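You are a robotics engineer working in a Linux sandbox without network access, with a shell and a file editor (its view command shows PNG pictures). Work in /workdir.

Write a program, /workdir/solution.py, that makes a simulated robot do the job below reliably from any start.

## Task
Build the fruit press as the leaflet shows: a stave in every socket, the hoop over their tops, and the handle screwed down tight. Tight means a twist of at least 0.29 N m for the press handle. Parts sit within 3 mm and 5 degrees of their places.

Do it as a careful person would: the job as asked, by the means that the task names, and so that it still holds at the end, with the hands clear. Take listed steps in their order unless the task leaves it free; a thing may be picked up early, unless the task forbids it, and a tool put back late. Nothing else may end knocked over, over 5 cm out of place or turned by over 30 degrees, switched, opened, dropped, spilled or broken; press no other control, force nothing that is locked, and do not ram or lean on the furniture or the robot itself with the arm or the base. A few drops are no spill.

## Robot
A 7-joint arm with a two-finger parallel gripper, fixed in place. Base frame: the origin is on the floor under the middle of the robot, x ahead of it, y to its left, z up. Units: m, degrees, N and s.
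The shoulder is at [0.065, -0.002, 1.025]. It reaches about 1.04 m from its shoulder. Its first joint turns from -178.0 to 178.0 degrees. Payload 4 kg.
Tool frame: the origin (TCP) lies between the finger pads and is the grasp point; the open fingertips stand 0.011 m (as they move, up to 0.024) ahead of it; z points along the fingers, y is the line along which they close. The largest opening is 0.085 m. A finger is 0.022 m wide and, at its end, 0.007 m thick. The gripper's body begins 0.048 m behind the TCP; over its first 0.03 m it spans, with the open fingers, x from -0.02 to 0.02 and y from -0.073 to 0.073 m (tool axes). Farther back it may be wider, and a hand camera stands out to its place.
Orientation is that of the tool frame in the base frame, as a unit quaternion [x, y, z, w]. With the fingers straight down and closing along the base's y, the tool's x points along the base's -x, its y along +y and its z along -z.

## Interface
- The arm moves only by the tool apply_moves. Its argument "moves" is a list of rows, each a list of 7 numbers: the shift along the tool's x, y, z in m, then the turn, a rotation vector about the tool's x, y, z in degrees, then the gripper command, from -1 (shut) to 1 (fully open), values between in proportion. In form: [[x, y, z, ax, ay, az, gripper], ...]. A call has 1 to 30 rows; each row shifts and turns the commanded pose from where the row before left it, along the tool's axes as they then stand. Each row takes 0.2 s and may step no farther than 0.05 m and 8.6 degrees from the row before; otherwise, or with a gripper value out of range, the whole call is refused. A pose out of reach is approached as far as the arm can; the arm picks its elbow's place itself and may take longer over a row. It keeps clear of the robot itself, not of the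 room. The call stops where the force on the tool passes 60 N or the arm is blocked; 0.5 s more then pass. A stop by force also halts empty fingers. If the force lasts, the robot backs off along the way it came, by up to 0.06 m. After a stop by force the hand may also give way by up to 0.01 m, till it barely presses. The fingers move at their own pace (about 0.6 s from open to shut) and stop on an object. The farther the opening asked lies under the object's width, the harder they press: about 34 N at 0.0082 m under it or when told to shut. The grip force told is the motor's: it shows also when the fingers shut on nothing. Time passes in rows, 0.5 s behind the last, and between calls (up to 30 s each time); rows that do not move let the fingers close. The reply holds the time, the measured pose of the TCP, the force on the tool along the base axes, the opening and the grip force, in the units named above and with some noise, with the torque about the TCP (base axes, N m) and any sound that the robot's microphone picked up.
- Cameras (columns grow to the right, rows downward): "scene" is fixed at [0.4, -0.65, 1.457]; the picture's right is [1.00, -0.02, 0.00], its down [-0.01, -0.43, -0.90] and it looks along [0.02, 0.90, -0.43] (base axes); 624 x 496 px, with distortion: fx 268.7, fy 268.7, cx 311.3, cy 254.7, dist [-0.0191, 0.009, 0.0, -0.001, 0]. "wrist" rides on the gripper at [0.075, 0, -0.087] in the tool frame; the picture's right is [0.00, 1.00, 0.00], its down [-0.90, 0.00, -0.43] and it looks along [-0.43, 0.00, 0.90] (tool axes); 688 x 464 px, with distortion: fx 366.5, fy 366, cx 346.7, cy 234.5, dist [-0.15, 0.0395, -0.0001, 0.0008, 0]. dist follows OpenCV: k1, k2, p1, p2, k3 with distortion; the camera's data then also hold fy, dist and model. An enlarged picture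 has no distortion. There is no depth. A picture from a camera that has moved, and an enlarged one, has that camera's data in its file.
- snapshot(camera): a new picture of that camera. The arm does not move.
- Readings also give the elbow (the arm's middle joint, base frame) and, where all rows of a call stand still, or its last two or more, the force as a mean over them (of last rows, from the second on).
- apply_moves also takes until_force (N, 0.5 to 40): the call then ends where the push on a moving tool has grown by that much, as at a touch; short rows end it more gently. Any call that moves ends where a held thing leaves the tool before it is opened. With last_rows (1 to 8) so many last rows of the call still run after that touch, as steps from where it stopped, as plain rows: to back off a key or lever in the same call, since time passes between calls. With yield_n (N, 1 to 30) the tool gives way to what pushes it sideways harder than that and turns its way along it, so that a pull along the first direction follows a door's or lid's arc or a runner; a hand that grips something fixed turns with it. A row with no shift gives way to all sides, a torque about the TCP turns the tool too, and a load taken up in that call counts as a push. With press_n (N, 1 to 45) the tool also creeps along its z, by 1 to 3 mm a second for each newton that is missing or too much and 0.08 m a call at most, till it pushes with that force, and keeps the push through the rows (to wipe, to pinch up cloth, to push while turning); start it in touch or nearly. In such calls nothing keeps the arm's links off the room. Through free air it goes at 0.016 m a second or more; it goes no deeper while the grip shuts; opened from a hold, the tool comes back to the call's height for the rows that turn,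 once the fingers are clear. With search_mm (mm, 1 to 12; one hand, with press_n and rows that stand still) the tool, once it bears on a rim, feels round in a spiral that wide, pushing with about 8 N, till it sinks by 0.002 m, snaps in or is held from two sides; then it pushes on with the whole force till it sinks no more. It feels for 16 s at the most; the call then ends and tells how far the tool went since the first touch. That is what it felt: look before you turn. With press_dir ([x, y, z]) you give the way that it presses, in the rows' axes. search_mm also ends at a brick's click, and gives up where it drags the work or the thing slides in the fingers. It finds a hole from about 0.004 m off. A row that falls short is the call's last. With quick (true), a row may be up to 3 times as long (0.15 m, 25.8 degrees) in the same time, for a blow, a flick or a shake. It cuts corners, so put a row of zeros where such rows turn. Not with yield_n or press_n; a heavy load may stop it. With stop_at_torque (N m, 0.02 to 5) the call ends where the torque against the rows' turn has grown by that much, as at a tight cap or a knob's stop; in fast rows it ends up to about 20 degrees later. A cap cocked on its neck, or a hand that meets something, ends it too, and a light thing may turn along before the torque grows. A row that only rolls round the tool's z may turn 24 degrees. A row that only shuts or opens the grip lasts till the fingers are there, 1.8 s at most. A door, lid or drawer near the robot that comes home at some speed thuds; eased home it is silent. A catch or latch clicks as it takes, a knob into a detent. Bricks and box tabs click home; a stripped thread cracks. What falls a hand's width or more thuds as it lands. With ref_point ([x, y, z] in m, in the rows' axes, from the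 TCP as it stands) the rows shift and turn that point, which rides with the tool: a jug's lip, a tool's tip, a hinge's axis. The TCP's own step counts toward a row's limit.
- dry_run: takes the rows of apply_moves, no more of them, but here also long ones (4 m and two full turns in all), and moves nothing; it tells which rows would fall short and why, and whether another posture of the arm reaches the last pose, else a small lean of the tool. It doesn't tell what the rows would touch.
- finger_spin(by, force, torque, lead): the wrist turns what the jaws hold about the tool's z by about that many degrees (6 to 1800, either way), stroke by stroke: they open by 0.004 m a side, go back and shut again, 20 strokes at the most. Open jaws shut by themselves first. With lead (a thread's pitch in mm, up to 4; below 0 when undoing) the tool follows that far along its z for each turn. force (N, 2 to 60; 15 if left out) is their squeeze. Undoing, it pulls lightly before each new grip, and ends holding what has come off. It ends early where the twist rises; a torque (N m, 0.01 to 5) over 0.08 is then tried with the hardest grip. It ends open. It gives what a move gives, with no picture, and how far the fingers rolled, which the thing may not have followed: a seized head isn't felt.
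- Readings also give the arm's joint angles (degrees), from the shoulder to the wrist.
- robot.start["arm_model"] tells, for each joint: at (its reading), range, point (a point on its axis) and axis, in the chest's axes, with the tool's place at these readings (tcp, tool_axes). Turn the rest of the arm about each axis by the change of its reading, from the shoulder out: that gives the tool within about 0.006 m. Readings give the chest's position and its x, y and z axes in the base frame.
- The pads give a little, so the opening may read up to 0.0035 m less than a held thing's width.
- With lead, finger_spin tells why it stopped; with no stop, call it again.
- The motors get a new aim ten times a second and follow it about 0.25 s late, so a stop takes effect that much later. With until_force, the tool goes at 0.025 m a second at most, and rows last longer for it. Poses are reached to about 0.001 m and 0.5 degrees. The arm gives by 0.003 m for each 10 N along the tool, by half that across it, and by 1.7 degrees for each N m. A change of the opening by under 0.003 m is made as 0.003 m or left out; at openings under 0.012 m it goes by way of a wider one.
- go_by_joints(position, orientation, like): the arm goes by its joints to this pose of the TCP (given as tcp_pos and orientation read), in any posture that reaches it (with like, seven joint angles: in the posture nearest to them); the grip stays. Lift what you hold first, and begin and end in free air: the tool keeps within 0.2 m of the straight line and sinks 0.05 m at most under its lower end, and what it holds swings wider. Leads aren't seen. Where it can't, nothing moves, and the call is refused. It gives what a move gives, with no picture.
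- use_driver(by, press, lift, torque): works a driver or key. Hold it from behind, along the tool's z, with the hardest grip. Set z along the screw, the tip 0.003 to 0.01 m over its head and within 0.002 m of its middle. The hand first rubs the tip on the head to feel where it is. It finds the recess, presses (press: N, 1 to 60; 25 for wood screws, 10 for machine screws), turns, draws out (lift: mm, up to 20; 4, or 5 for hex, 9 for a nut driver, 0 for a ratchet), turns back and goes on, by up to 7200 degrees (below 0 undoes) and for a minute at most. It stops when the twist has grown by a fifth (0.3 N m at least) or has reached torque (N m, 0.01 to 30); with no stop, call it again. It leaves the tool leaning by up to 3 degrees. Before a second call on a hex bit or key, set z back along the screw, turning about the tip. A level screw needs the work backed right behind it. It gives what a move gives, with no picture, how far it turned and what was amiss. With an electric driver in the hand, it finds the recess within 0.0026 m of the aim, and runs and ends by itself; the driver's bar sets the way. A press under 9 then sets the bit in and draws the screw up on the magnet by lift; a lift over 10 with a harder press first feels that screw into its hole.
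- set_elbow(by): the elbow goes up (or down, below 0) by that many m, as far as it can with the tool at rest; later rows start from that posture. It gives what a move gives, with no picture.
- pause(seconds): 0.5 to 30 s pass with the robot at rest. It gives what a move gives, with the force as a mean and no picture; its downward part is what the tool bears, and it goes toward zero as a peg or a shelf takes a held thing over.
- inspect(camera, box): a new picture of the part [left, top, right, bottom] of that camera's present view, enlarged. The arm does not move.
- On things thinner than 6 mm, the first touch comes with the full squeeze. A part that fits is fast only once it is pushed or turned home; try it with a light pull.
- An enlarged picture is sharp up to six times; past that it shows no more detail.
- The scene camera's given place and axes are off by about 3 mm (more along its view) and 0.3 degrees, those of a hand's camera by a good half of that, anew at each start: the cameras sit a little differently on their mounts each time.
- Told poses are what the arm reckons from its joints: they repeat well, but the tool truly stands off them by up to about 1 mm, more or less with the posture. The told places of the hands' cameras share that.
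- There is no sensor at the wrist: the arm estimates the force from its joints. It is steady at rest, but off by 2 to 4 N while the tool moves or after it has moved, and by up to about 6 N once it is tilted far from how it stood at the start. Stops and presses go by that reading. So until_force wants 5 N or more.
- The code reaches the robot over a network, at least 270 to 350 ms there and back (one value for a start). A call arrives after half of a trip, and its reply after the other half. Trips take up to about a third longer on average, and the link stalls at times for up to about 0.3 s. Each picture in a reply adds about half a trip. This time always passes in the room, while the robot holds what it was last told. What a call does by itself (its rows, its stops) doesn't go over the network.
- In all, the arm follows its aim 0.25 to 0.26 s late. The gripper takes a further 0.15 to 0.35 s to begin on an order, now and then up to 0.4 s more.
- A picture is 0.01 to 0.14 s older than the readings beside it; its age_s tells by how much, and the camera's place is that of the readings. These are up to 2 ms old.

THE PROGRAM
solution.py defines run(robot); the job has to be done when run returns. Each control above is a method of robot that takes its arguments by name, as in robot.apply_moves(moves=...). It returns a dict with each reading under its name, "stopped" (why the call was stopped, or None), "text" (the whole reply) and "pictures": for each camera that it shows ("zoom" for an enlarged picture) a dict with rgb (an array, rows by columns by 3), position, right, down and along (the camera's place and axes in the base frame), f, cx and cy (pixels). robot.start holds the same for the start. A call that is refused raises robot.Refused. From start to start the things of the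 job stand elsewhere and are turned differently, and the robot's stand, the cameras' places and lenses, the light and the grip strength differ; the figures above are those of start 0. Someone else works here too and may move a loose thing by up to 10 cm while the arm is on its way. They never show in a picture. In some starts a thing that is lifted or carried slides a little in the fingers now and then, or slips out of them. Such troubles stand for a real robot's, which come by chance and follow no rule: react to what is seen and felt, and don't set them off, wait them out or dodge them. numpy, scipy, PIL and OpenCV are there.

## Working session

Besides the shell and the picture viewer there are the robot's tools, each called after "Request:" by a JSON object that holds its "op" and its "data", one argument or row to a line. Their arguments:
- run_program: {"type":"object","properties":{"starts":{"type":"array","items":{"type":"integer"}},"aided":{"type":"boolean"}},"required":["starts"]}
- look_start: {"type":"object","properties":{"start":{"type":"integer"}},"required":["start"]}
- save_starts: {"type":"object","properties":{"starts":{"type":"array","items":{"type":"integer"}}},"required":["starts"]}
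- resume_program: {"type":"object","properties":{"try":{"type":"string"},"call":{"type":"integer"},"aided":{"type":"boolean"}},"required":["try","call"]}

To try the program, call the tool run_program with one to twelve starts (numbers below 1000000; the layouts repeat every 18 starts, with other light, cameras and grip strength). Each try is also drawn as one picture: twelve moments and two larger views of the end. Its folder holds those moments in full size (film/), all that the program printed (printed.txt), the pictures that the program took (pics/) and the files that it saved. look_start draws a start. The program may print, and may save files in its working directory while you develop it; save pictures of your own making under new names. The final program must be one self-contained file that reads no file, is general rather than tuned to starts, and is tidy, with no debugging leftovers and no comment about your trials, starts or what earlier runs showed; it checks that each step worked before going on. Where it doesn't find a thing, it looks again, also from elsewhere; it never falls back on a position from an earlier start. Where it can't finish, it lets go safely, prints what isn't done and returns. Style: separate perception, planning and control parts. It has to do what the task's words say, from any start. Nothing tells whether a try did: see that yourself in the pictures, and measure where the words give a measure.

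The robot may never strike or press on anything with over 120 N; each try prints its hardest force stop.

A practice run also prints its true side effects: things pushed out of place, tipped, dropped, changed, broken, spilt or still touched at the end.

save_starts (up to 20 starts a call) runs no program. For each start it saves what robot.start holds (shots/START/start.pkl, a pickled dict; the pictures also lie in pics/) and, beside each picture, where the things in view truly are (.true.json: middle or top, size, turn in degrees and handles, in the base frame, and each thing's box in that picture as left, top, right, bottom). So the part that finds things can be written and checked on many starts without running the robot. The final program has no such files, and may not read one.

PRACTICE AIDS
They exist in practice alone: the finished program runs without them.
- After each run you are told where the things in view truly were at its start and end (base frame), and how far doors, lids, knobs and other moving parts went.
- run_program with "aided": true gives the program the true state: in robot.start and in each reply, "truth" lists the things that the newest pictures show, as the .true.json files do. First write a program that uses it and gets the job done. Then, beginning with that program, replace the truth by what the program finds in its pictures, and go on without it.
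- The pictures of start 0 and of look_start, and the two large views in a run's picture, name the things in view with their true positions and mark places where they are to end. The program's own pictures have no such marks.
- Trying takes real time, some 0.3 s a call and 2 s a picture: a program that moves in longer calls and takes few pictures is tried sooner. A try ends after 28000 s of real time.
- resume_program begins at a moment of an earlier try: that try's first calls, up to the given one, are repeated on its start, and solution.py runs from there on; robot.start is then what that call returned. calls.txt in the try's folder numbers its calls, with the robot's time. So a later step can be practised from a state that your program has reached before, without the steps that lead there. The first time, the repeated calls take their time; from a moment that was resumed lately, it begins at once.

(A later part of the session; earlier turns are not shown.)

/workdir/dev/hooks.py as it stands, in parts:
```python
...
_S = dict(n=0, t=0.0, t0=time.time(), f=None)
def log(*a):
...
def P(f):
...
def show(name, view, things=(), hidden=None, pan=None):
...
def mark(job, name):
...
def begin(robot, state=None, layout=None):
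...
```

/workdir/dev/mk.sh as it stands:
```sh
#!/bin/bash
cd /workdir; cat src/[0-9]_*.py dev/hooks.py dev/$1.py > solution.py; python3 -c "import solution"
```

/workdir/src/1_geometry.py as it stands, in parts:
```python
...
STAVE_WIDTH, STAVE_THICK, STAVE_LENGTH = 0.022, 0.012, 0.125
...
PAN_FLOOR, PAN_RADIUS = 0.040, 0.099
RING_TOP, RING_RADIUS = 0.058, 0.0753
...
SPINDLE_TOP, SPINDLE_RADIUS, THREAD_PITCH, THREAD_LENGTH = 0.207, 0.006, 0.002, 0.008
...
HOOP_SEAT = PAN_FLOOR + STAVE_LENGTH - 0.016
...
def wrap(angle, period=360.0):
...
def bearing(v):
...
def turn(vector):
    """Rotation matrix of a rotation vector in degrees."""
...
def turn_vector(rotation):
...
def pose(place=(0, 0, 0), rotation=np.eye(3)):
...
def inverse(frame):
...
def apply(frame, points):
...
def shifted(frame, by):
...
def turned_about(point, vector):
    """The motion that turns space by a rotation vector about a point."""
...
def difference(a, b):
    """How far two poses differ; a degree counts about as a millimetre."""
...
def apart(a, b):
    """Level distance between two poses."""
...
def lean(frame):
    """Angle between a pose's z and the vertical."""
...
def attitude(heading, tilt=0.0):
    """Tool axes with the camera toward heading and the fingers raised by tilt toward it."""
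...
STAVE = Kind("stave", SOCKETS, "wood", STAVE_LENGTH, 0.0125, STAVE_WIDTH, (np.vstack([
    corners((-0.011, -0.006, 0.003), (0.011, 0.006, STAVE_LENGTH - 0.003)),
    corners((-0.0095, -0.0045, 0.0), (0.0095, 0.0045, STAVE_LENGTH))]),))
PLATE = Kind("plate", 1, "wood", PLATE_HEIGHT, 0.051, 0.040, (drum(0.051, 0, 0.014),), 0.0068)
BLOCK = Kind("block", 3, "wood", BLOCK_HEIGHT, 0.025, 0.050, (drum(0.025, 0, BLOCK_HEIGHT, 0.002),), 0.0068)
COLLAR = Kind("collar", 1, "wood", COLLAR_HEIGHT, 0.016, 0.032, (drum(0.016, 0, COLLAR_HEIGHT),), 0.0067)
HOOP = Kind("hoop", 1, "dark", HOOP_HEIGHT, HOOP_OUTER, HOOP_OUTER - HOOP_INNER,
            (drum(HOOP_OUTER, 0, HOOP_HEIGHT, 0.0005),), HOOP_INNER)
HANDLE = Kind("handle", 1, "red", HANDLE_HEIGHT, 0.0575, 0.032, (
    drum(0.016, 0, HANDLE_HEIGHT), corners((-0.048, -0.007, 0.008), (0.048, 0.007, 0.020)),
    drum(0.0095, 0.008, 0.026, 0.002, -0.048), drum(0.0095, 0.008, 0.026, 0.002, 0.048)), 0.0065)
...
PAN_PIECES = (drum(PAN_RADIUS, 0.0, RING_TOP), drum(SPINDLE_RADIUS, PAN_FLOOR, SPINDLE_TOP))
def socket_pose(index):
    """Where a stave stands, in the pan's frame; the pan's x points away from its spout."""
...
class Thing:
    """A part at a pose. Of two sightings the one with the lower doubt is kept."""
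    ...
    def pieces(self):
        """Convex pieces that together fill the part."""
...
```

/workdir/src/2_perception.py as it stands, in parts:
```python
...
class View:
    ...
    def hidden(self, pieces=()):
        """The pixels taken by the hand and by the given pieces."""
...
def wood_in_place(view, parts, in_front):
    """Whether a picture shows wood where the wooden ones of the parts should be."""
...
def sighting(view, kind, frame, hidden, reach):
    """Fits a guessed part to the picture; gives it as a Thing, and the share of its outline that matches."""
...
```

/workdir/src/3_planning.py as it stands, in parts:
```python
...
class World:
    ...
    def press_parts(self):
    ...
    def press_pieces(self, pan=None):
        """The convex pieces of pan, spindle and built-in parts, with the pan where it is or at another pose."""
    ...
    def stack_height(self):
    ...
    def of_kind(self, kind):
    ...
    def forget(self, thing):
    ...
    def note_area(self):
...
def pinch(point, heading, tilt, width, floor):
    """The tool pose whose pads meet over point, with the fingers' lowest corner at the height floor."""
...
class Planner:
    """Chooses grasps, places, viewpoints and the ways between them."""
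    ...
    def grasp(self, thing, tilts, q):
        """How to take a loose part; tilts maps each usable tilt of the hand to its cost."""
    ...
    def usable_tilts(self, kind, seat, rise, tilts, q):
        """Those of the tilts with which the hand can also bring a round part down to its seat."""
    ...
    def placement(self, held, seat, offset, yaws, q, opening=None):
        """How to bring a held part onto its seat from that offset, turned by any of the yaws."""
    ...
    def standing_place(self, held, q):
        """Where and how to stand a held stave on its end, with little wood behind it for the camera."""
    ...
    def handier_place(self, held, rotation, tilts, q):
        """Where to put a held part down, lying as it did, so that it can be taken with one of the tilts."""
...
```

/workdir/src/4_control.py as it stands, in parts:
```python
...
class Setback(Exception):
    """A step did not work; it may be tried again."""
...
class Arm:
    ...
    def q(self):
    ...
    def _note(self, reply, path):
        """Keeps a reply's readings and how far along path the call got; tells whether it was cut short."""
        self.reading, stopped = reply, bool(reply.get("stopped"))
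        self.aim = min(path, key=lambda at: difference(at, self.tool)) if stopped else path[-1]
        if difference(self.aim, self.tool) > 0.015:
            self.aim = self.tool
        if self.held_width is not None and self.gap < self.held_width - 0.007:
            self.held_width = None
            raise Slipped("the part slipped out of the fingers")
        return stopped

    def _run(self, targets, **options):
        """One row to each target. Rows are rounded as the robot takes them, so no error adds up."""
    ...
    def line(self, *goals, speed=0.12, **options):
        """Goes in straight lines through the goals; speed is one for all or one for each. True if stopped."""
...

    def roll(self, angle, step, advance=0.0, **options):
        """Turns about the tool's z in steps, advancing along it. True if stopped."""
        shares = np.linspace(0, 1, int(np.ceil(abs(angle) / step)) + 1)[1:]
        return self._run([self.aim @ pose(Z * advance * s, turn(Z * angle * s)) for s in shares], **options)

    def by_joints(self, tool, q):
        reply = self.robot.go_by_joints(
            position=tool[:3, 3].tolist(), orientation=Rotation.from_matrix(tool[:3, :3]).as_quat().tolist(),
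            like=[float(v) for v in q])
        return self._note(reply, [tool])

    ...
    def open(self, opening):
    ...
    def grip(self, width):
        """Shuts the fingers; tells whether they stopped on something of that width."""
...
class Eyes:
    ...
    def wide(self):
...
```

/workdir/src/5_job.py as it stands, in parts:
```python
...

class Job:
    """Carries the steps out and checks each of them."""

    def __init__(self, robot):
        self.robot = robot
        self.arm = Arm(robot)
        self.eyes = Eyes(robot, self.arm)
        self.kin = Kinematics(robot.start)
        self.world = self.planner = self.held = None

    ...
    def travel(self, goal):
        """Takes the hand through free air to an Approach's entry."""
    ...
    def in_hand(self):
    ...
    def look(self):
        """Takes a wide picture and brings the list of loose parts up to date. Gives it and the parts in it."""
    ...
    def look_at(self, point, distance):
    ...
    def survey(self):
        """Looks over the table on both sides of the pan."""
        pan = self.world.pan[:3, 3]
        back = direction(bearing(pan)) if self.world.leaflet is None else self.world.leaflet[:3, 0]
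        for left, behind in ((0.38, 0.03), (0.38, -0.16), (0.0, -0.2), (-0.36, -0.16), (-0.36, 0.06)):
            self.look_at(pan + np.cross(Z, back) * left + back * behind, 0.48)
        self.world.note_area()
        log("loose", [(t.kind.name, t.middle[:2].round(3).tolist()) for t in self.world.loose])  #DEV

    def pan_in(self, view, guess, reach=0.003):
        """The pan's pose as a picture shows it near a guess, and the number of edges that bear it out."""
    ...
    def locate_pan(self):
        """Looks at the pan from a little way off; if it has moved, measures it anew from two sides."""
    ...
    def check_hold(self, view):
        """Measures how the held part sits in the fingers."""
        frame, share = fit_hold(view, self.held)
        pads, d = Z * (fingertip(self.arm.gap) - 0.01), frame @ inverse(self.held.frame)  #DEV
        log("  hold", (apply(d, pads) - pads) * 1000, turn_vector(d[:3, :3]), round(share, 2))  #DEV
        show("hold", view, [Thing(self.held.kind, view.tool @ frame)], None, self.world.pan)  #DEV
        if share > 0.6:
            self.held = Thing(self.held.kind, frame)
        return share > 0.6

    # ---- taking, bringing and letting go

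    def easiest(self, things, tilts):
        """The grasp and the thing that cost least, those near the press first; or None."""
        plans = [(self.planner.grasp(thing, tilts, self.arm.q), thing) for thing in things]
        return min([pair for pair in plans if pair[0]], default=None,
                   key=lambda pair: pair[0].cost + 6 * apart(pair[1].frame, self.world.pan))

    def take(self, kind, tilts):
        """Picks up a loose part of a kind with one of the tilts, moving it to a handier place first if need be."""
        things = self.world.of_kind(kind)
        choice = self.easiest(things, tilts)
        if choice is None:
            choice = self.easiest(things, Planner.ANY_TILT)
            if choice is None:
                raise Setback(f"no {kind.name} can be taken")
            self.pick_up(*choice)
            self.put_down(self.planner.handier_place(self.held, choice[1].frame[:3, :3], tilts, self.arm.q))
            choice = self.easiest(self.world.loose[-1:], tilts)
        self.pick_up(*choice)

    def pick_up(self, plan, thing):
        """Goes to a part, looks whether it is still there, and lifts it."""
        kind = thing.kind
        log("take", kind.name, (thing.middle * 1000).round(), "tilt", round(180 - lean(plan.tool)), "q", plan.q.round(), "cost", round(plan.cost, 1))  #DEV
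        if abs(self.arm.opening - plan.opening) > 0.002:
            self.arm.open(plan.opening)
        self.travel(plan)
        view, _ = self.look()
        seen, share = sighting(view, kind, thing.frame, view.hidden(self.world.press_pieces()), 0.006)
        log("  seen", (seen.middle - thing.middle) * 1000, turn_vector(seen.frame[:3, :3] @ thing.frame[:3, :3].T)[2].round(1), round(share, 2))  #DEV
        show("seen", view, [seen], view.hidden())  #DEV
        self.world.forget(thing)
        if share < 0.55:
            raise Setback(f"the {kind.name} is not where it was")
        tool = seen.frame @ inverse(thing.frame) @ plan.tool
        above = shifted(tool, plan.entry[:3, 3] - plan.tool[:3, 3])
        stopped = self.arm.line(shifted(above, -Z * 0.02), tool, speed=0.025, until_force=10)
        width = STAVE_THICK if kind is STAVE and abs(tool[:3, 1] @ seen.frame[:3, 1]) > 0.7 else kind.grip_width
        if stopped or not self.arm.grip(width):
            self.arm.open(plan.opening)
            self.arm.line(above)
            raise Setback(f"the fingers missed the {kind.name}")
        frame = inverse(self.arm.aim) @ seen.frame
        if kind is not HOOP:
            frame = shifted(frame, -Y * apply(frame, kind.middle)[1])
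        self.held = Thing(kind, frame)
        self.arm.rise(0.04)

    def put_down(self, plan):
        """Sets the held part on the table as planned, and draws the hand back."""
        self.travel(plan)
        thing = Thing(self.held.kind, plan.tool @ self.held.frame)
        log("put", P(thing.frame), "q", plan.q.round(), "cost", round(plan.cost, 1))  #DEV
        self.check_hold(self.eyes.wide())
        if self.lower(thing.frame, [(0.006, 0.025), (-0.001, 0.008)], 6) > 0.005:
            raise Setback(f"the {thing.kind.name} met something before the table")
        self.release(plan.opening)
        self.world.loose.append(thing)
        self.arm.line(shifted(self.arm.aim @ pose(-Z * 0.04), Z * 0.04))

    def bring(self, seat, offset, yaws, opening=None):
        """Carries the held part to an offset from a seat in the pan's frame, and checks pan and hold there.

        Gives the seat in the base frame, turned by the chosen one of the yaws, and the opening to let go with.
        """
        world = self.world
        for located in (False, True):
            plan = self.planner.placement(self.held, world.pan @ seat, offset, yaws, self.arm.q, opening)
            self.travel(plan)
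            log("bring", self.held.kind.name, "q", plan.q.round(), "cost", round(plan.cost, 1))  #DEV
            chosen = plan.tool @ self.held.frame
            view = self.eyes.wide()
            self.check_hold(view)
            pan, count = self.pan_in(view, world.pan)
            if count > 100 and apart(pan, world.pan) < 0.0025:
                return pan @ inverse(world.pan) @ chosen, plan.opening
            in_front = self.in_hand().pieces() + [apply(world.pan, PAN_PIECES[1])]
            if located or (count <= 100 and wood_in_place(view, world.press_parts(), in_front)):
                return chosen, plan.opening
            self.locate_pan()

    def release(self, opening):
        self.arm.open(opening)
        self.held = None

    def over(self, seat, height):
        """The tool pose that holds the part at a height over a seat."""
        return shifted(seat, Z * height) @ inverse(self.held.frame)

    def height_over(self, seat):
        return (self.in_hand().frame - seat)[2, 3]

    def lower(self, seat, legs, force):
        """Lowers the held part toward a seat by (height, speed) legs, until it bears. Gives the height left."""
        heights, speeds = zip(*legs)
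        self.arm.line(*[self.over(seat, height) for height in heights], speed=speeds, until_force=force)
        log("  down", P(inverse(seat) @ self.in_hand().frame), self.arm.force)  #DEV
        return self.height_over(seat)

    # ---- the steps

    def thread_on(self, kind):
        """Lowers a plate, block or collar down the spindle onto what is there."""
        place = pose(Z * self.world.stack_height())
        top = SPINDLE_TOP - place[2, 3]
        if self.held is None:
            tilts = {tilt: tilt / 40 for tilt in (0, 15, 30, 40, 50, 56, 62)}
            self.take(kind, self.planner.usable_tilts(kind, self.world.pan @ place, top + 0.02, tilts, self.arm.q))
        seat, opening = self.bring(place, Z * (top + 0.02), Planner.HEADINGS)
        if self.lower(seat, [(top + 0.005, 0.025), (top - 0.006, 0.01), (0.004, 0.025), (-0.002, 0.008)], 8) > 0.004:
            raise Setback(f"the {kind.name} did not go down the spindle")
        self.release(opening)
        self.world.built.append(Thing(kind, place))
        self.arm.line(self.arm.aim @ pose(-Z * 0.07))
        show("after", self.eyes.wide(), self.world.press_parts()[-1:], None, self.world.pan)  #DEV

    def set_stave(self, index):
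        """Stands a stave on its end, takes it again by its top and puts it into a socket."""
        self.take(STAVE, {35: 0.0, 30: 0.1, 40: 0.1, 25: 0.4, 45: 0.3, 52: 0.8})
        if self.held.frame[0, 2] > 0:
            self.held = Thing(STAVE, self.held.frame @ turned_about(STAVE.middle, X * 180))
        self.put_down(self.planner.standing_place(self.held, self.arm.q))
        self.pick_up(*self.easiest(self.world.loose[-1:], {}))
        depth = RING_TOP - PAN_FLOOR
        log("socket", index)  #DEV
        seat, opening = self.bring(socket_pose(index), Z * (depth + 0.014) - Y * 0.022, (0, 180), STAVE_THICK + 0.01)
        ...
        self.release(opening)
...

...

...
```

View /workdir/pics/m.png

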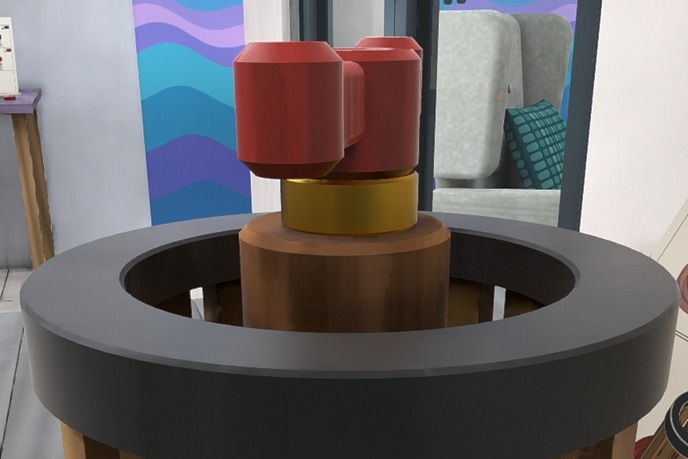

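```bash
cd /workdir; cp -r src src_bak1; python3 - <<'EOF'
import re
p='src/4_control.py'; s=open(p).read()
s=s.replace('''        if difference(self.aim, self.tool) > 0.015:
            self.aim = self.tool
''','''        if difference(self.aim, self.tool) > 0.015 or "now the measured" in reply["text"]:
            self.aim = self.tool
''')
old=s[s.index('    def roll('):s.index('    def by_joints(')]
new='''    def roll(self, angle, step, advance=0.0, axis=np.eye(4), **options):
        """Turns in steps about the z of a frame given in the tool's, advancing along it. True if stopped."""
        shares = np.linspace(0, 1, int(np.ceil(abs(angle) / step)) + 1)[1:]
        return self._run([self.aim @ axis @ pose(Z * advance * s, turn(Z * angle * s)) @ inverse(axis)
                          for s in shares], **options)

'''
s=s.replace(old,new)
open(p,'w').write(s)

p='src/5_job.py'; s=open(p).read()
head=s[:s.index('    # ---- taking, bringing and letting go')]
tail='''    # ---- taking, bringing and letting go

    def easiest(self, things, tilts):
        """The grasp and the thing that cost least, those near the press first; or None."""
        plans = [(self.planner.grasp(thing, tilts, self.arm.q), thing) for thing in things]
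        return min([pair for pair in plans if pair[0]], default=None,
                   key=lambda pair: pair[0].cost + 6 * apart(pair[1].frame, self.world.pan))

    def take(self, kind, tilts):
        """Picks up a loose part of a kind with one of the tilts, moving it to a handier place first if need be."""
        if not self.world.of_kind(kind):
            self.survey()
        for _ in range(2):
            choice = self.easiest(self.world.of_kind(kind), tilts)
            if choice:
                return self.pick_up(*choice)
            choice = self.easiest(self.world.of_kind(kind), Planner.ANY_TILT)
            if choice is None:
                break
            self.pick_up(*choice)
            self.put_down(self.planner.handier_place(self.held, choice[1].frame[:3, :3], tilts, self.arm.q))
        raise Setback(f"no {kind.name} can be taken")

    def pick_up(self, plan, thing):
        """Goes to a part, looks whether it is still there, and lifts it."""
        kind = thing.kind
        if plan is None:
            raise Setback(f"the {kind.name} cannot be taken")
        log("take", kind.name, (thing.middle * 1000).round(), "tilt", round(180 - lean(plan.tool)), "q", plan.q.round(), "cost", round(plan.cost, 1))  #DEV
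        if abs(self.arm.opening - plan.opening) > 0.002:
            self.arm.open(plan.opening)
        self.travel(plan)
        view, _ = self.look()
        seen, share = sighting(view, kind, thing.frame, view.hidden(self.world.press_pieces()), 0.006)
        log("  seen", (seen.middle - thing.middle) * 1000, turn_vector(seen.frame[:3, :3] @ thing.frame[:3, :3].T)[2].round(1), round(share, 2))  #DEV
        show("seen", view, [seen], view.hidden())  #DEV
        self.world.forget(thing)
        if share < 0.55:
            self.look_at(thing.middle, 0.42)
            raise Setback(f"the {kind.name} is not where it was")
        tool = seen.frame @ inverse(thing.frame) @ plan.tool
        above = shifted(tool, plan.entry[:3, 3] - plan.tool[:3, 3])
        stopped = self.arm.line(shifted(above, -Z * 0.02), tool, speed=0.025, until_force=10)
        width = STAVE_THICK if kind is STAVE and abs(tool[:3, 1] @ seen.frame[:3, 1]) > 0.7 else kind.grip_width
        if stopped or not self.arm.grip(width):
            self.arm.open(plan.opening)
            self.arm.line(above)
            self.look_at(thing.middle, 0.3)
            raise Setback(f"the fingers missed the {kind.name}")
        frame = inverse(self.arm.aim) @ seen.frame
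        if kind is not HOOP:
            frame = shifted(frame, -Y * apply(frame, kind.middle)[1])
        self.held = Thing(kind, frame)
        self.arm.rise(0.04)

    def put_down(self, plan):
        """Sets the held part on the table as planned, and draws the hand back."""
        self.travel(plan)
        thing = Thing(self.held.kind, plan.tool @ self.held.frame)
        log("put", P(thing.frame), "q", plan.q.round(), "cost", round(plan.cost, 1))  #DEV
        self.check_hold(self.eyes.wide())
        if self.lower(thing.frame, [(0.006, 0.025), (-0.001, 0.008)], 6) > 0.005:
            self.arm.rise(0.03)
            raise Setback(f"the {thing.kind.name} met something before the table")
        self.release(plan.opening)
        self.world.loose.append(thing)
        self.arm.line(shifted(self.arm.aim @ pose(-Z * 0.04), Z * 0.04))

    def bring(self, seat, offset, yaws, opening=None):
        """Carries the held part to an offset from a seat in the pan's frame, and checks pan and hold there.

        Gives the seat in the base frame, turned by the chosen one of the yaws, and the opening to let go with.
        """
        world = self.world
        for located in (False, True):
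            plan = self.planner.placement(self.held, world.pan @ seat, offset, yaws, self.arm.q, opening)
            self.travel(plan)
            log("bring", self.held.kind.name, "q", plan.q.round(), "cost", round(plan.cost, 1))  #DEV
            chosen = plan.tool @ self.held.frame
            view = self.eyes.wide()
            self.check_hold(view)
            pan, count = self.pan_in(view, world.pan)
            if count > 100 and apart(pan, world.pan) < 0.0025:
                return pan @ inverse(world.pan) @ chosen, plan.opening
            in_front = self.in_hand().pieces() + [apply(world.pan, PAN_PIECES[1])]
            if located or (count <= 100 and wood_in_place(view, world.press_parts(), in_front)):
                return chosen, plan.opening
            self.locate_pan()

    def release(self, opening):
        self.arm.open(opening)
        self.held = None

    def over(self, seat, height):
        """The tool pose that holds the part at a height over a seat."""
        return shifted(seat, Z * height) @ inverse(self.held.frame)

    def height_over(self, seat):
        return (self.in_hand().frame - seat)[2, 3]

    def lower(self, seat, legs, force):
        """Lowers the held part toward a seat by (height, speed) legs, until it bears. Gives the height left."""
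        heights, speeds = zip(*legs)
        self.arm.line(*[self.over(seat, height) for height in heights], speed=speeds, until_force=force)
        log("  down", P(inverse(seat) @ self.in_hand().frame), self.arm.force)  #DEV
        return self.height_over(seat)

    def fit_in(self, seat, legs, force, home):
        """Lowers the held part to less than home over its seat; if it bears before that, lifts it off again."""
        before = self.arm.aim
        height = self.lower(seat, legs, force)
        if height > home:
            self.arm.rise(before[2, 3] - self.arm.aim[2, 3], speed=0.05)
            raise Setback(f"the {self.held.kind.name} did not go home")
        return height

    # ---- the steps

    def thread_on(self, kind):
        """Lowers a plate, block or collar down the spindle onto what is there."""
        place = pose(Z * self.world.stack_height())
        top = SPINDLE_TOP - place[2, 3]
        if self.held is None:
            tilts = {tilt: tilt / 40 for tilt in (0, 15, 30, 40, 50, 56, 62)}
            self.take(kind, self.planner.usable_tilts(kind, self.world.pan @ place, top + 0.02, tilts, self.arm.q))
        seat, opening = self.bring(place, Z * (top + 0.02), Planner.HEADINGS)
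        self.fit_in(seat, [(top + 0.005, 0.025), (top - 0.006, 0.01), (0.004, 0.025), (-0.002, 0.008)], 8, 0.004)
        self.release(opening)
        self.world.built.append(Thing(kind, place))
        self.arm.line(self.arm.aim @ pose(-Z * 0.07))

    def set_stave(self, index):
        """Stands a stave on its end, takes it again by its top and puts it into a socket."""
        def standing():
            return [t for t in self.world.of_kind(STAVE) if lean(t.frame) < 20]

        if self.held is None and not standing():
            self.take(STAVE, {35: 0.0, 30: 0.1, 40: 0.1, 25: 0.4, 45: 0.3, 52: 0.8})
            if self.held.frame[0, 2] > 0:
                self.held = Thing(STAVE, self.held.frame @ turned_about(STAVE.middle, X * 180))
        if self.held is not None and self.held.frame[2, 2] > -0.93:
            self.put_down(self.planner.standing_place(self.held, self.arm.q))
        if self.held is None:
            self.pick_up(self.planner.grasp(standing()[0], {}, self.arm.q), standing()[0])
        depth = RING_TOP - PAN_FLOOR
        log("socket", index)  #DEV
        seat, opening = self.bring(socket_pose(index), Z * (depth + 0.014) - Y * 0.022, (0, 180), STAVE_THICK + 0.01)
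        self.fit_in(seat, [(depth + 0.004, 0.025), (-0.004, 0.01)], 10, 0.008)
        self.release(opening)
        self.world.built.append(Thing(STAVE, socket_pose(index)))
        self.arm.rise(0.04)

    def lay_hoop(self):
        """Lays the hoop over the staves' tops."""
        place = pose(Z * HOOP_SEAT)
        rise = SPINDLE_TOP + 0.018 - HOOP_SEAT
        if self.held is None:
            tilts = {tilt: tilt / 40 for tilt in (20, 30, 40, 50, 58)}
            self.take(HOOP, self.planner.usable_tilts(HOOP, self.world.pan @ place, rise, tilts, self.arm.q))
        seat, opening = self.bring(place, Z * rise, Planner.HEADINGS, HOOP.grip_width + 0.008)
        self.fit_in(seat, [(0.022, 0.025), (-0.003, 0.006)], 8, 0.003)
        self.release(opening)
        self.world.built.append(Thing(HOOP, place))
        self.arm.line(self.arm.aim @ pose(-Z * 0.07), speed=0.06)
        show("after", self.eyes.wide(), self.world.press_parts()[-1:], None, self.world.pan)  #DEV

    def start_handle(self):
        """Sets the handle on the spindle's thread and gives it its first half turn."""
        world = self.world
        place = pose(Z * world.stack_height())
        top = SPINDLE_TOP - place[2, 3]
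        if self.held is None:
            self.take(HANDLE, {0: 0.0})
        heading = bearing(world.pan[:3, 3] - self.kin.shoulder) + 90
        yaw = heading - bearing(attitude(0) @ self.held.frame[:3, 0]) - bearing(world.pan[:3, 0])
        seat, _ = self.bring(place, Z * (top + 0.02), [yaw])
        height = self.fit_in(seat, [(top + 0.004, 0.025), (0.004, 0.005)], 5, THREAD_LENGTH + 0.004)
        self.arm.roll(180, 6, THREAD_PITCH, self.held.frame @ pose(rotation=turn(X * 180)), stop_at_torque=0.4)
        log("  started", P(inverse(seat) @ self.in_hand().frame), self.arm.force)  #DEV
        yaw = bearing(self.in_hand().frame[:3, 0]) - bearing(world.pan[:3, 0])
        self.release(HANDLE.grip_width + 0.012)
        world.built.append(Thing(HANDLE, pose(place[:3, 3] + Z * (height - THREAD_PITCH / 2), turn(Z * yaw))))
        self.arm.rise(0.03)

    def grip_handle(self):
        """Winds the wrist back above the handle on the spindle, and takes it by its hub."""
        world, arm = self.world, self.arm
        handle = world.press_parts()[-1]
        away = bearing(world.pan[:3, 3] - self.kin.shoulder)
        heading = away + 90 + wrap(bearing(handle.frame[:3, 0]) - away - 90 + 40, 180) - 40
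        tool = pinch(handle.middle, heading, 0, HANDLE.grip_width, handle.frame[2, 3] + 0.005)
        back = (heading - bearing(arm.aim[:3, 0]) + 20) % 360 - 20
        if abs(back) > 1:
            arm.roll(back, 23)
        if arm.line(shifted(tool, Z * 0.024), tool, speed=0.025, until_force=8) or not arm.grip(HANDLE.grip_width):
            arm.open(HANDLE.grip_width + 0.012)
            arm.line(shifted(tool, Z * 0.03))
            raise Setback("the fingers missed the handle's hub")
        return heading - away + 90

    def screw_handle(self):
        """Turns the handle down, stroke by stroke, until it twice withstands the tightening torque."""
        world, arm = self.world, self.arm
        for _ in range(16):
            stroke = self.grip_handle()
            before = arm.aim
            tight = (arm.roll(stroke, 12, THREAD_PITCH * stroke / 360, stop_at_torque=0.25)
                     and arm.roll(50, 2, stop_at_torque=TIGHT) and arm.roll(44, 2, stop_at_torque=TIGHT))
            turned = (bearing(before[:3, 0]) - bearing(arm.aim[:3, 0]) + 10) % 360 - 10
            frame = turned_about(np.zeros(3), -Z * turned) @ world.built[-1].frame
            frame[2, 3] = max(frame[2, 3] - THREAD_PITCH * turned / 360, world.stack_height())
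            world.built[-1].frame = frame
            log("  stroke", round(turned), tight, P(frame), arm.force, (arm.aim - arm.tool)[:3, 3] * 1000, arm.q)  #DEV
            if tight: show("tight", self.eyes.wide(), world.press_parts()[-1:], None, world.pan)  #DEV
            arm.open(HANDLE.grip_width + 0.012)
            arm.rise(0.028)
            if tight:
                return
        raise Setback("the handle did not get tight")

    def socket_order(self):
        """The leaflet's two halves, the one away from the spout first, each from its far end on."""
        order = []
        for half in ([9, 10, 11, 0, 1, 2], [3, 4, 5, 6, 7, 8]):
            source = np.mean([t.middle for t in self.world.of_kind(STAVE)], 0) + self.kin.shoulder
            ends = [np.linalg.norm(apply(self.world.pan, socket_pose(i)[:3, 3]) - source / 2) for i in half]
            order += half if ends[0] > ends[-1] else half[::-1]
        return order

    def attempt(self, step, *args):
        """Carries a step out, trying it again after a setback."""
        for _ in range(5):
            try:
                step(*args)
                mark(self, f"{len(self.world.built):02d}")  #DEV
                return
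            except (Setback, self.robot.Refused) as setback:
                trouble = setback
                log("SETBACK", step.__name__, setback)  #DEV
                mark(self, f"setback{_S['n']}")  #DEV
            if isinstance(trouble, Slipped) and self.held is not None:
                place = self.in_hand().middle
                self.held = None
                self.arm.open(0.05)
                self.look_at(np.r_[place[:2], self.world.table], 0.45)
        raise trouble

    def build(self):
        self.attempt(self.study_pan)
        self.attempt(self.survey)
        for kind in (PLATE, BLOCK, BLOCK, BLOCK):
            self.attempt(self.thread_on, kind)
        for index in self.socket_order():
            if len(self.world.built) >= LIMIT: return  #DEV
            self.attempt(self.set_stave, index)
        self.attempt(self.lay_hoop)
        self.attempt(self.thread_on, COLLAR)
        self.attempt(self.start_handle)
        self.attempt(self.screw_handle)
        self.arm.rise(0.05)
'''
s=head+tail
s=s.replace('''class Job:
    """Carries''','''TIGHT = 0.6


class Job:
    """Carries''')
s=s.replace('''        self.world.note_area()
''','''        if self.world.area is None:
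            self.world.note_area()
''')
open(p,'w').write(s)
EOF
cat > dev/x1.py <<'EOF'
LIMIT=6
def run(robot):
    job=begin(robot); log('wall',time.strftime('%H:%M:%S'))
    try: job.build()
    except Setback as e: log('GAVE UP',e); print('GAVE UP',e)
    log('END wall',time.strftime('%H:%M:%S'),'cpu',time.process_time())
    print('real',round(time.time()-_S['t0']),'built',len(job.world.built))
EOF
dev/mk.sh x1; (nohup sh -c 'for i in 1 2 3 4 5 6; do sleep 60; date; top -bn1 | head -12; done' > /tmp/top.txt 2>&1 &)
```

```text
(no output)
```

Request:
{"op": "run_program", "data": {
  "starts": [0,1,2,3]
}}

```text
start 0: the program ran to its end; ended at 3 s after 5 calls; force stops 0; side effects: none; picture: runs/017_start0/film.png
truly, at the start (base frame, m): fruit press pan middle [0.612, 0.333, 0.843], turned 48.0 degrees; pressing plate middle [0.769, 0.22, 0.755], turned -46.0 degrees; pressing block middle [0.586, 0.124, 0.758], turned 15.0 degrees; pressing block middle [0.646, 0.038, 0.758], turned 32.0 degrees; pressing block middle [0.684, 0.168, 0.758], turned 115.0 degrees; thrust collar middle [0.378, 0.278, 0.746], turned -49.0 degrees; oak stave middle [0.418, 0.396, 0.746], turned -48.0 degrees; oak stave middle [0.331, 0.376, 0.746], turned -43.0 degrees; oak stave middle [0.282, 0.477, 0.746], turned -50.0 degrees; oak stave middle [0.216, 0.479, 0.746], turned -41.0 degrees; oak stave middle [0.214, 0.55, 0.746], turned -39.0 degrees; oak stave middle [0.168, 0.69, 0.746], turned -57.0 degrees; oak stave middle [0.507, 0.541, 0.746], turned -27.0 degrees; oak stave middle [0.422, 0.556, 0.746], turned -48.0 degrees; oak stave middle [0.399, 0.606, 0.746], turned -49.0 degrees; oak stave middle [0.352, 0.62, 0.746], turned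 -44.0 degrees
truly, at the end (base frame, m): fruit press pan middle [0.612, 0.333, 0.843], turned 48.0 degrees; pressing plate middle [0.769, 0.22, 0.755], turned -46.0 degrees; pressing block middle [0.586, 0.124, 0.758], turned 15.0 degrees; pressing block middle [0.646, 0.038, 0.758], turned 32.0 degrees; pressing block middle [0.684, 0.168, 0.758], turned 115.0 degrees; thrust collar middle [0.378, 0.278, 0.746], turned -49.0 degrees; oak stave middle [0.418, 0.396, 0.746], turned -48.0 degrees; oak stave middle [0.331, 0.376, 0.746], turned -43.0 degrees; oak stave middle [0.282, 0.477, 0.746], turned -50.0 degrees; oak stave middle [0.216, 0.479, 0.746], turned -41.0 degrees; oak stave middle [0.214, 0.55, 0.746], turned -39.0 degrees; oak stave middle [0.168, 0.69, 0.746], turned -57.0 degrees; oak stave middle [0.507, 0.541, 0.746], turned -27.0 degrees; oak stave middle [0.422, 0.556, 0.746], turned -48.0 degrees; oak stave middle [0.399, 0.606, 0.746], turned -49.0 degrees; oak stave middle [0.352, 0.62, 0.746], turned -44.0 degrees
GAVE UP no pose within reach is clear
real 4 built 0

start 1: the program ran to its end; ended at 269 s after 127 calls; force stops 0; side effects: fp stave6 is still touched; picture: runs/017_start1/film.png
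truly, at the start (base frame, m): fruit press pan middle [0.525, 0.324, 0.843], turned -47.0 degrees; pressing plate middle [0.704, 0.23, 0.755], turned -53.0 degrees; pressing block middle [0.623, 0.079, 0.758], turned 71.0 degrees; pressing block middle [0.602, 0.171, 0.758], turned 115.0 degrees; pressing block middle [0.763, -0.1, 0.758], turned 70.0 degrees; thrust collar middle [0.564, 0.026, 0.746], turned -23.0 degrees; oak stave middle [0.306, 0.345, 0.746], turned -45.0 degrees; oak stave middle [0.293, 0.407, 0.746], turned -31.0 degrees; oak stave middle [0.243, 0.449, 0.746], turned -54.0 degrees; oak stave middle [0.186, 0.475, 0.746], turned -48.0 degrees; oak stave middle [0.153, 0.511, 0.746], turned -45.0 degrees; oak stave middle [0.134, 0.66, 0.746], turned -40.0 degrees; oak stave middle [0.458, 0.501, 0.746], turned -61.0 degrees; oak stave middle [0.408, 0.539, 0.746], turned -38.0 degrees; oak stave middle [0.369, 0.571, 0.746], turned -44.0 degrees; oak stave middle [0.364, 0.647, 0.746], turned -40.0 degrees
truly, at the end (base frame, m): fruit press pan middle [0.525, 0.324, 0.843], turned -47.0 degrees; pressing plate middle [0.534, 0.332, 0.795], turned -85.0 degrees; pressing block middle [0.534, 0.331, 0.828], turned 99.0 degrees; pressing block middle [0.534, 0.331, 0.864], turned 147.0 degrees; pressing block middle [0.534, 0.331, 0.9], turned 111.0 degrees; thrust collar middle [0.564, 0.026, 0.746], turned -23.0 degrees; oak stave middle [0.306, 0.345, 0.746], turned -45.0 degrees; oak stave middle [0.293, 0.407, 0.746], turned -31.0 degrees; oak stave middle [0.243, 0.449, 0.746], turned -54.0 degrees; oak stave middle [0.186, 0.475, 0.746], turned -48.0 degrees; oak stave middle [0.153, 0.511, 0.746], turned -45.0 degrees; oak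 stave middle [0.134, 0.66, 0.746], turned -40.0 degrees; oak stave middle [0.459, 0.501, 1.005], turned -60.0 degrees; oak stave middle [0.408, 0.539, 0.746], turned -38.0 degrees; oak stave middle [0.369, 0.571, 0.746], turned -44.0 degrees; oak stave middle [0.364, 0.647, 0.746], turned -40.0 degrees
GAVE UP no clear way was found
real 235 built 4

start 2: the program ran to its end; ended at 222 s after 115 calls; force stops 0; side effects: fp stave7 is still touched; picture: runs/017_start2/film.png
truly, at the start (base frame, m): fruit press pan middle [0.581, 0.014, 0.843], turned -88.0 degrees; pressing plate middle [0.495, -0.181, 0.755], turned 37.0 degrees; pressing block middle [0.505, -0.378, 0.758], turned 158.0 degrees; pressing block middle [0.398, -0.355, 0.758], turned -87.0 degrees; pressing block middle [0.365, -0.242, 0.758], turned -136.0 degrees; thrust collar middle [0.467, -0.286, 0.746], turned -100.0 degrees; oak stave middle [0.424, 0.181, 0.746], turned -86.0 degrees; oak stave middle [0.439, 0.235, 0.746], turned -82.0 degrees; oak stave middle [0.404, 0.301, 0.746], turned -90.0 degrees; oak stave middle [0.448, 0.354, 0.746], turned -93.0 degrees; oak stave middle [0.435, 0.402, 0.746], turned -95.0 degrees; oak stave middle [0.523, 0.523, 0.746], turned -100.0 degrees; oak stave middle [0.612, 0.167, 0.746], turned -89.0 degrees; oak stave middle [0.582, 0.228, 0.746], turned -83.0 degrees; oak stave middle [0.582, 0.276, 0.746], turned -92.0 degrees; oak stave middle [0.653, 0.326, 0.746], turned -84.0 degrees
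truly, at the end (base frame, m): fruit press pan middle [0.581, 0.014, 0.843], turned -88.0 degrees; pressing plate middle [0.593, 0.015, 0.795], turned 94.0 degrees; pressing block middle [0.593, 0.016, 0.828], turned -176.0 degrees; pressing block middle [0.593, 0.014, 0.9], turned -19.0 degrees; pressing block middle [0.592, 0.014, 0.864], turned -30.0 degrees; thrust collar middle [0.467, -0.286, 0.746], turned -100.0 degrees; oak stave middle [0.424, 0.181, 0.746], turned -86.0 degrees; oak stave middle [0.439, 0.235, 0.746], turned -82.0 degrees; oak stave middle [0.404, 0.301, 0.746], turned -90.0 degrees; oak stave middle [0.448, 0.354, 0.746], turned -93.0 degrees; oak stave middle [0.435, 0.402, 0.746], turned -95.0 degrees; oak stave middle [0.523, 0.523, 0.746], turned -100.0 degrees; oak stave middle [0.612, 0.167, 0.746], turned -89.0 degrees; oak stave middle [0.583, 0.226, 1.006], turned -83.0 degrees; oak stave middle [0.582, 0.276, 0.746], turned -92.0 degrees; oak stave middle [0.653, 0.326, 0.746], turned -84.0 degrees
GAVE UP no clear way was found
real 208 built 4

start 3: the program ran to its end; ended at 293 s after 132 calls; force stops 0; side effects: fp stave7 is still touched; picture: runs/017_start3/film.png
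truly, at the start (base frame, m): fruit press pan middle [0.631, 0.01, 0.843], turned -88.0 degrees; pressing plate middle [0.585, -0.183, 0.755], turned 95.0 degrees; pressing block middle [0.468, -0.395, 0.758], turned 59.0 degrees; pressing block middle [0.43, -0.149, 0.758], turned 144.0 degrees; pressing block middle [0.438, -0.234, 0.758], turned 143.0 degrees; thrust collar middle [0.435, -0.317, 0.746], turned 12.0 degrees; oak stave middle [0.49, 0.174, 0.746], turned -117.0 degrees; oak stave middle [0.475, 0.238, 0.746], turned -90.0 degrees; oak stave middle [0.493, 0.287, 0.746], turned -88.0 degrees; oak stave middle [0.483, 0.343, 0.746], turned -82.0 degrees; oak stave middle [0.478, 0.403, 0.746], turned -87.0 degrees; oak stave middle [0.464, 0.474, 0.746], turned -94.0 degrees; oak stave middle [0.687, 0.163, 0.746], turned -74.0 degrees; oak stave middle [0.639, 0.243, 0.746], turned -96.0 degrees; oak stave middle [0.64, 0.295, 0.746], turned -98.0 degrees; oak stave middle [0.638, 0.344, 0.746], turned -92.0 degrees
truly, at the end (base frame, m): fruit press pan middle [0.631, 0.01, 0.843], turned -88.0 degrees; pressing plate middle [0.643, 0.01, 0.795], turned 109.0 degrees; pressing block middle [0.643, 0.01, 0.9], turned 94.0 degrees; pressing block middle [0.643, 0.012, 0.864], turned 82.0 degrees; pressing block middle [0.643, 0.01, 0.828], turned 146.0 degrees; thrust collar middle [0.435, -0.317, 0.746], turned 12.0 degrees; oak stave middle [0.661, -0.051, 0.842], turned -163.0 degrees; oak stave middle [0.475, 0.238, 0.746], turned -90.0 degrees; oak stave middle [0.493, 0.287, 0.746], turned -88.0 degrees; oak stave middle [0.483, 0.343, 0.746], turned -82.0 degrees; oak stave middle [0.478, 0.403, 0.746], turned -87.0 degrees; oak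 stave middle [0.464, 0.474, 0.746], turned -94.0 degrees; oak stave middle [0.687, 0.163, 0.746], turned -74.0 degrees; oak stave middle [0.639, 0.244, 0.786], turned -95.0 degrees; oak stave middle [0.64, 0.295, 0.746], turned -98.0 degrees; oak stave middle [0.638, 0.344, 0.746], turned -92.0 degrees
GAVE UP no clear way was found
real 303 built 5
```

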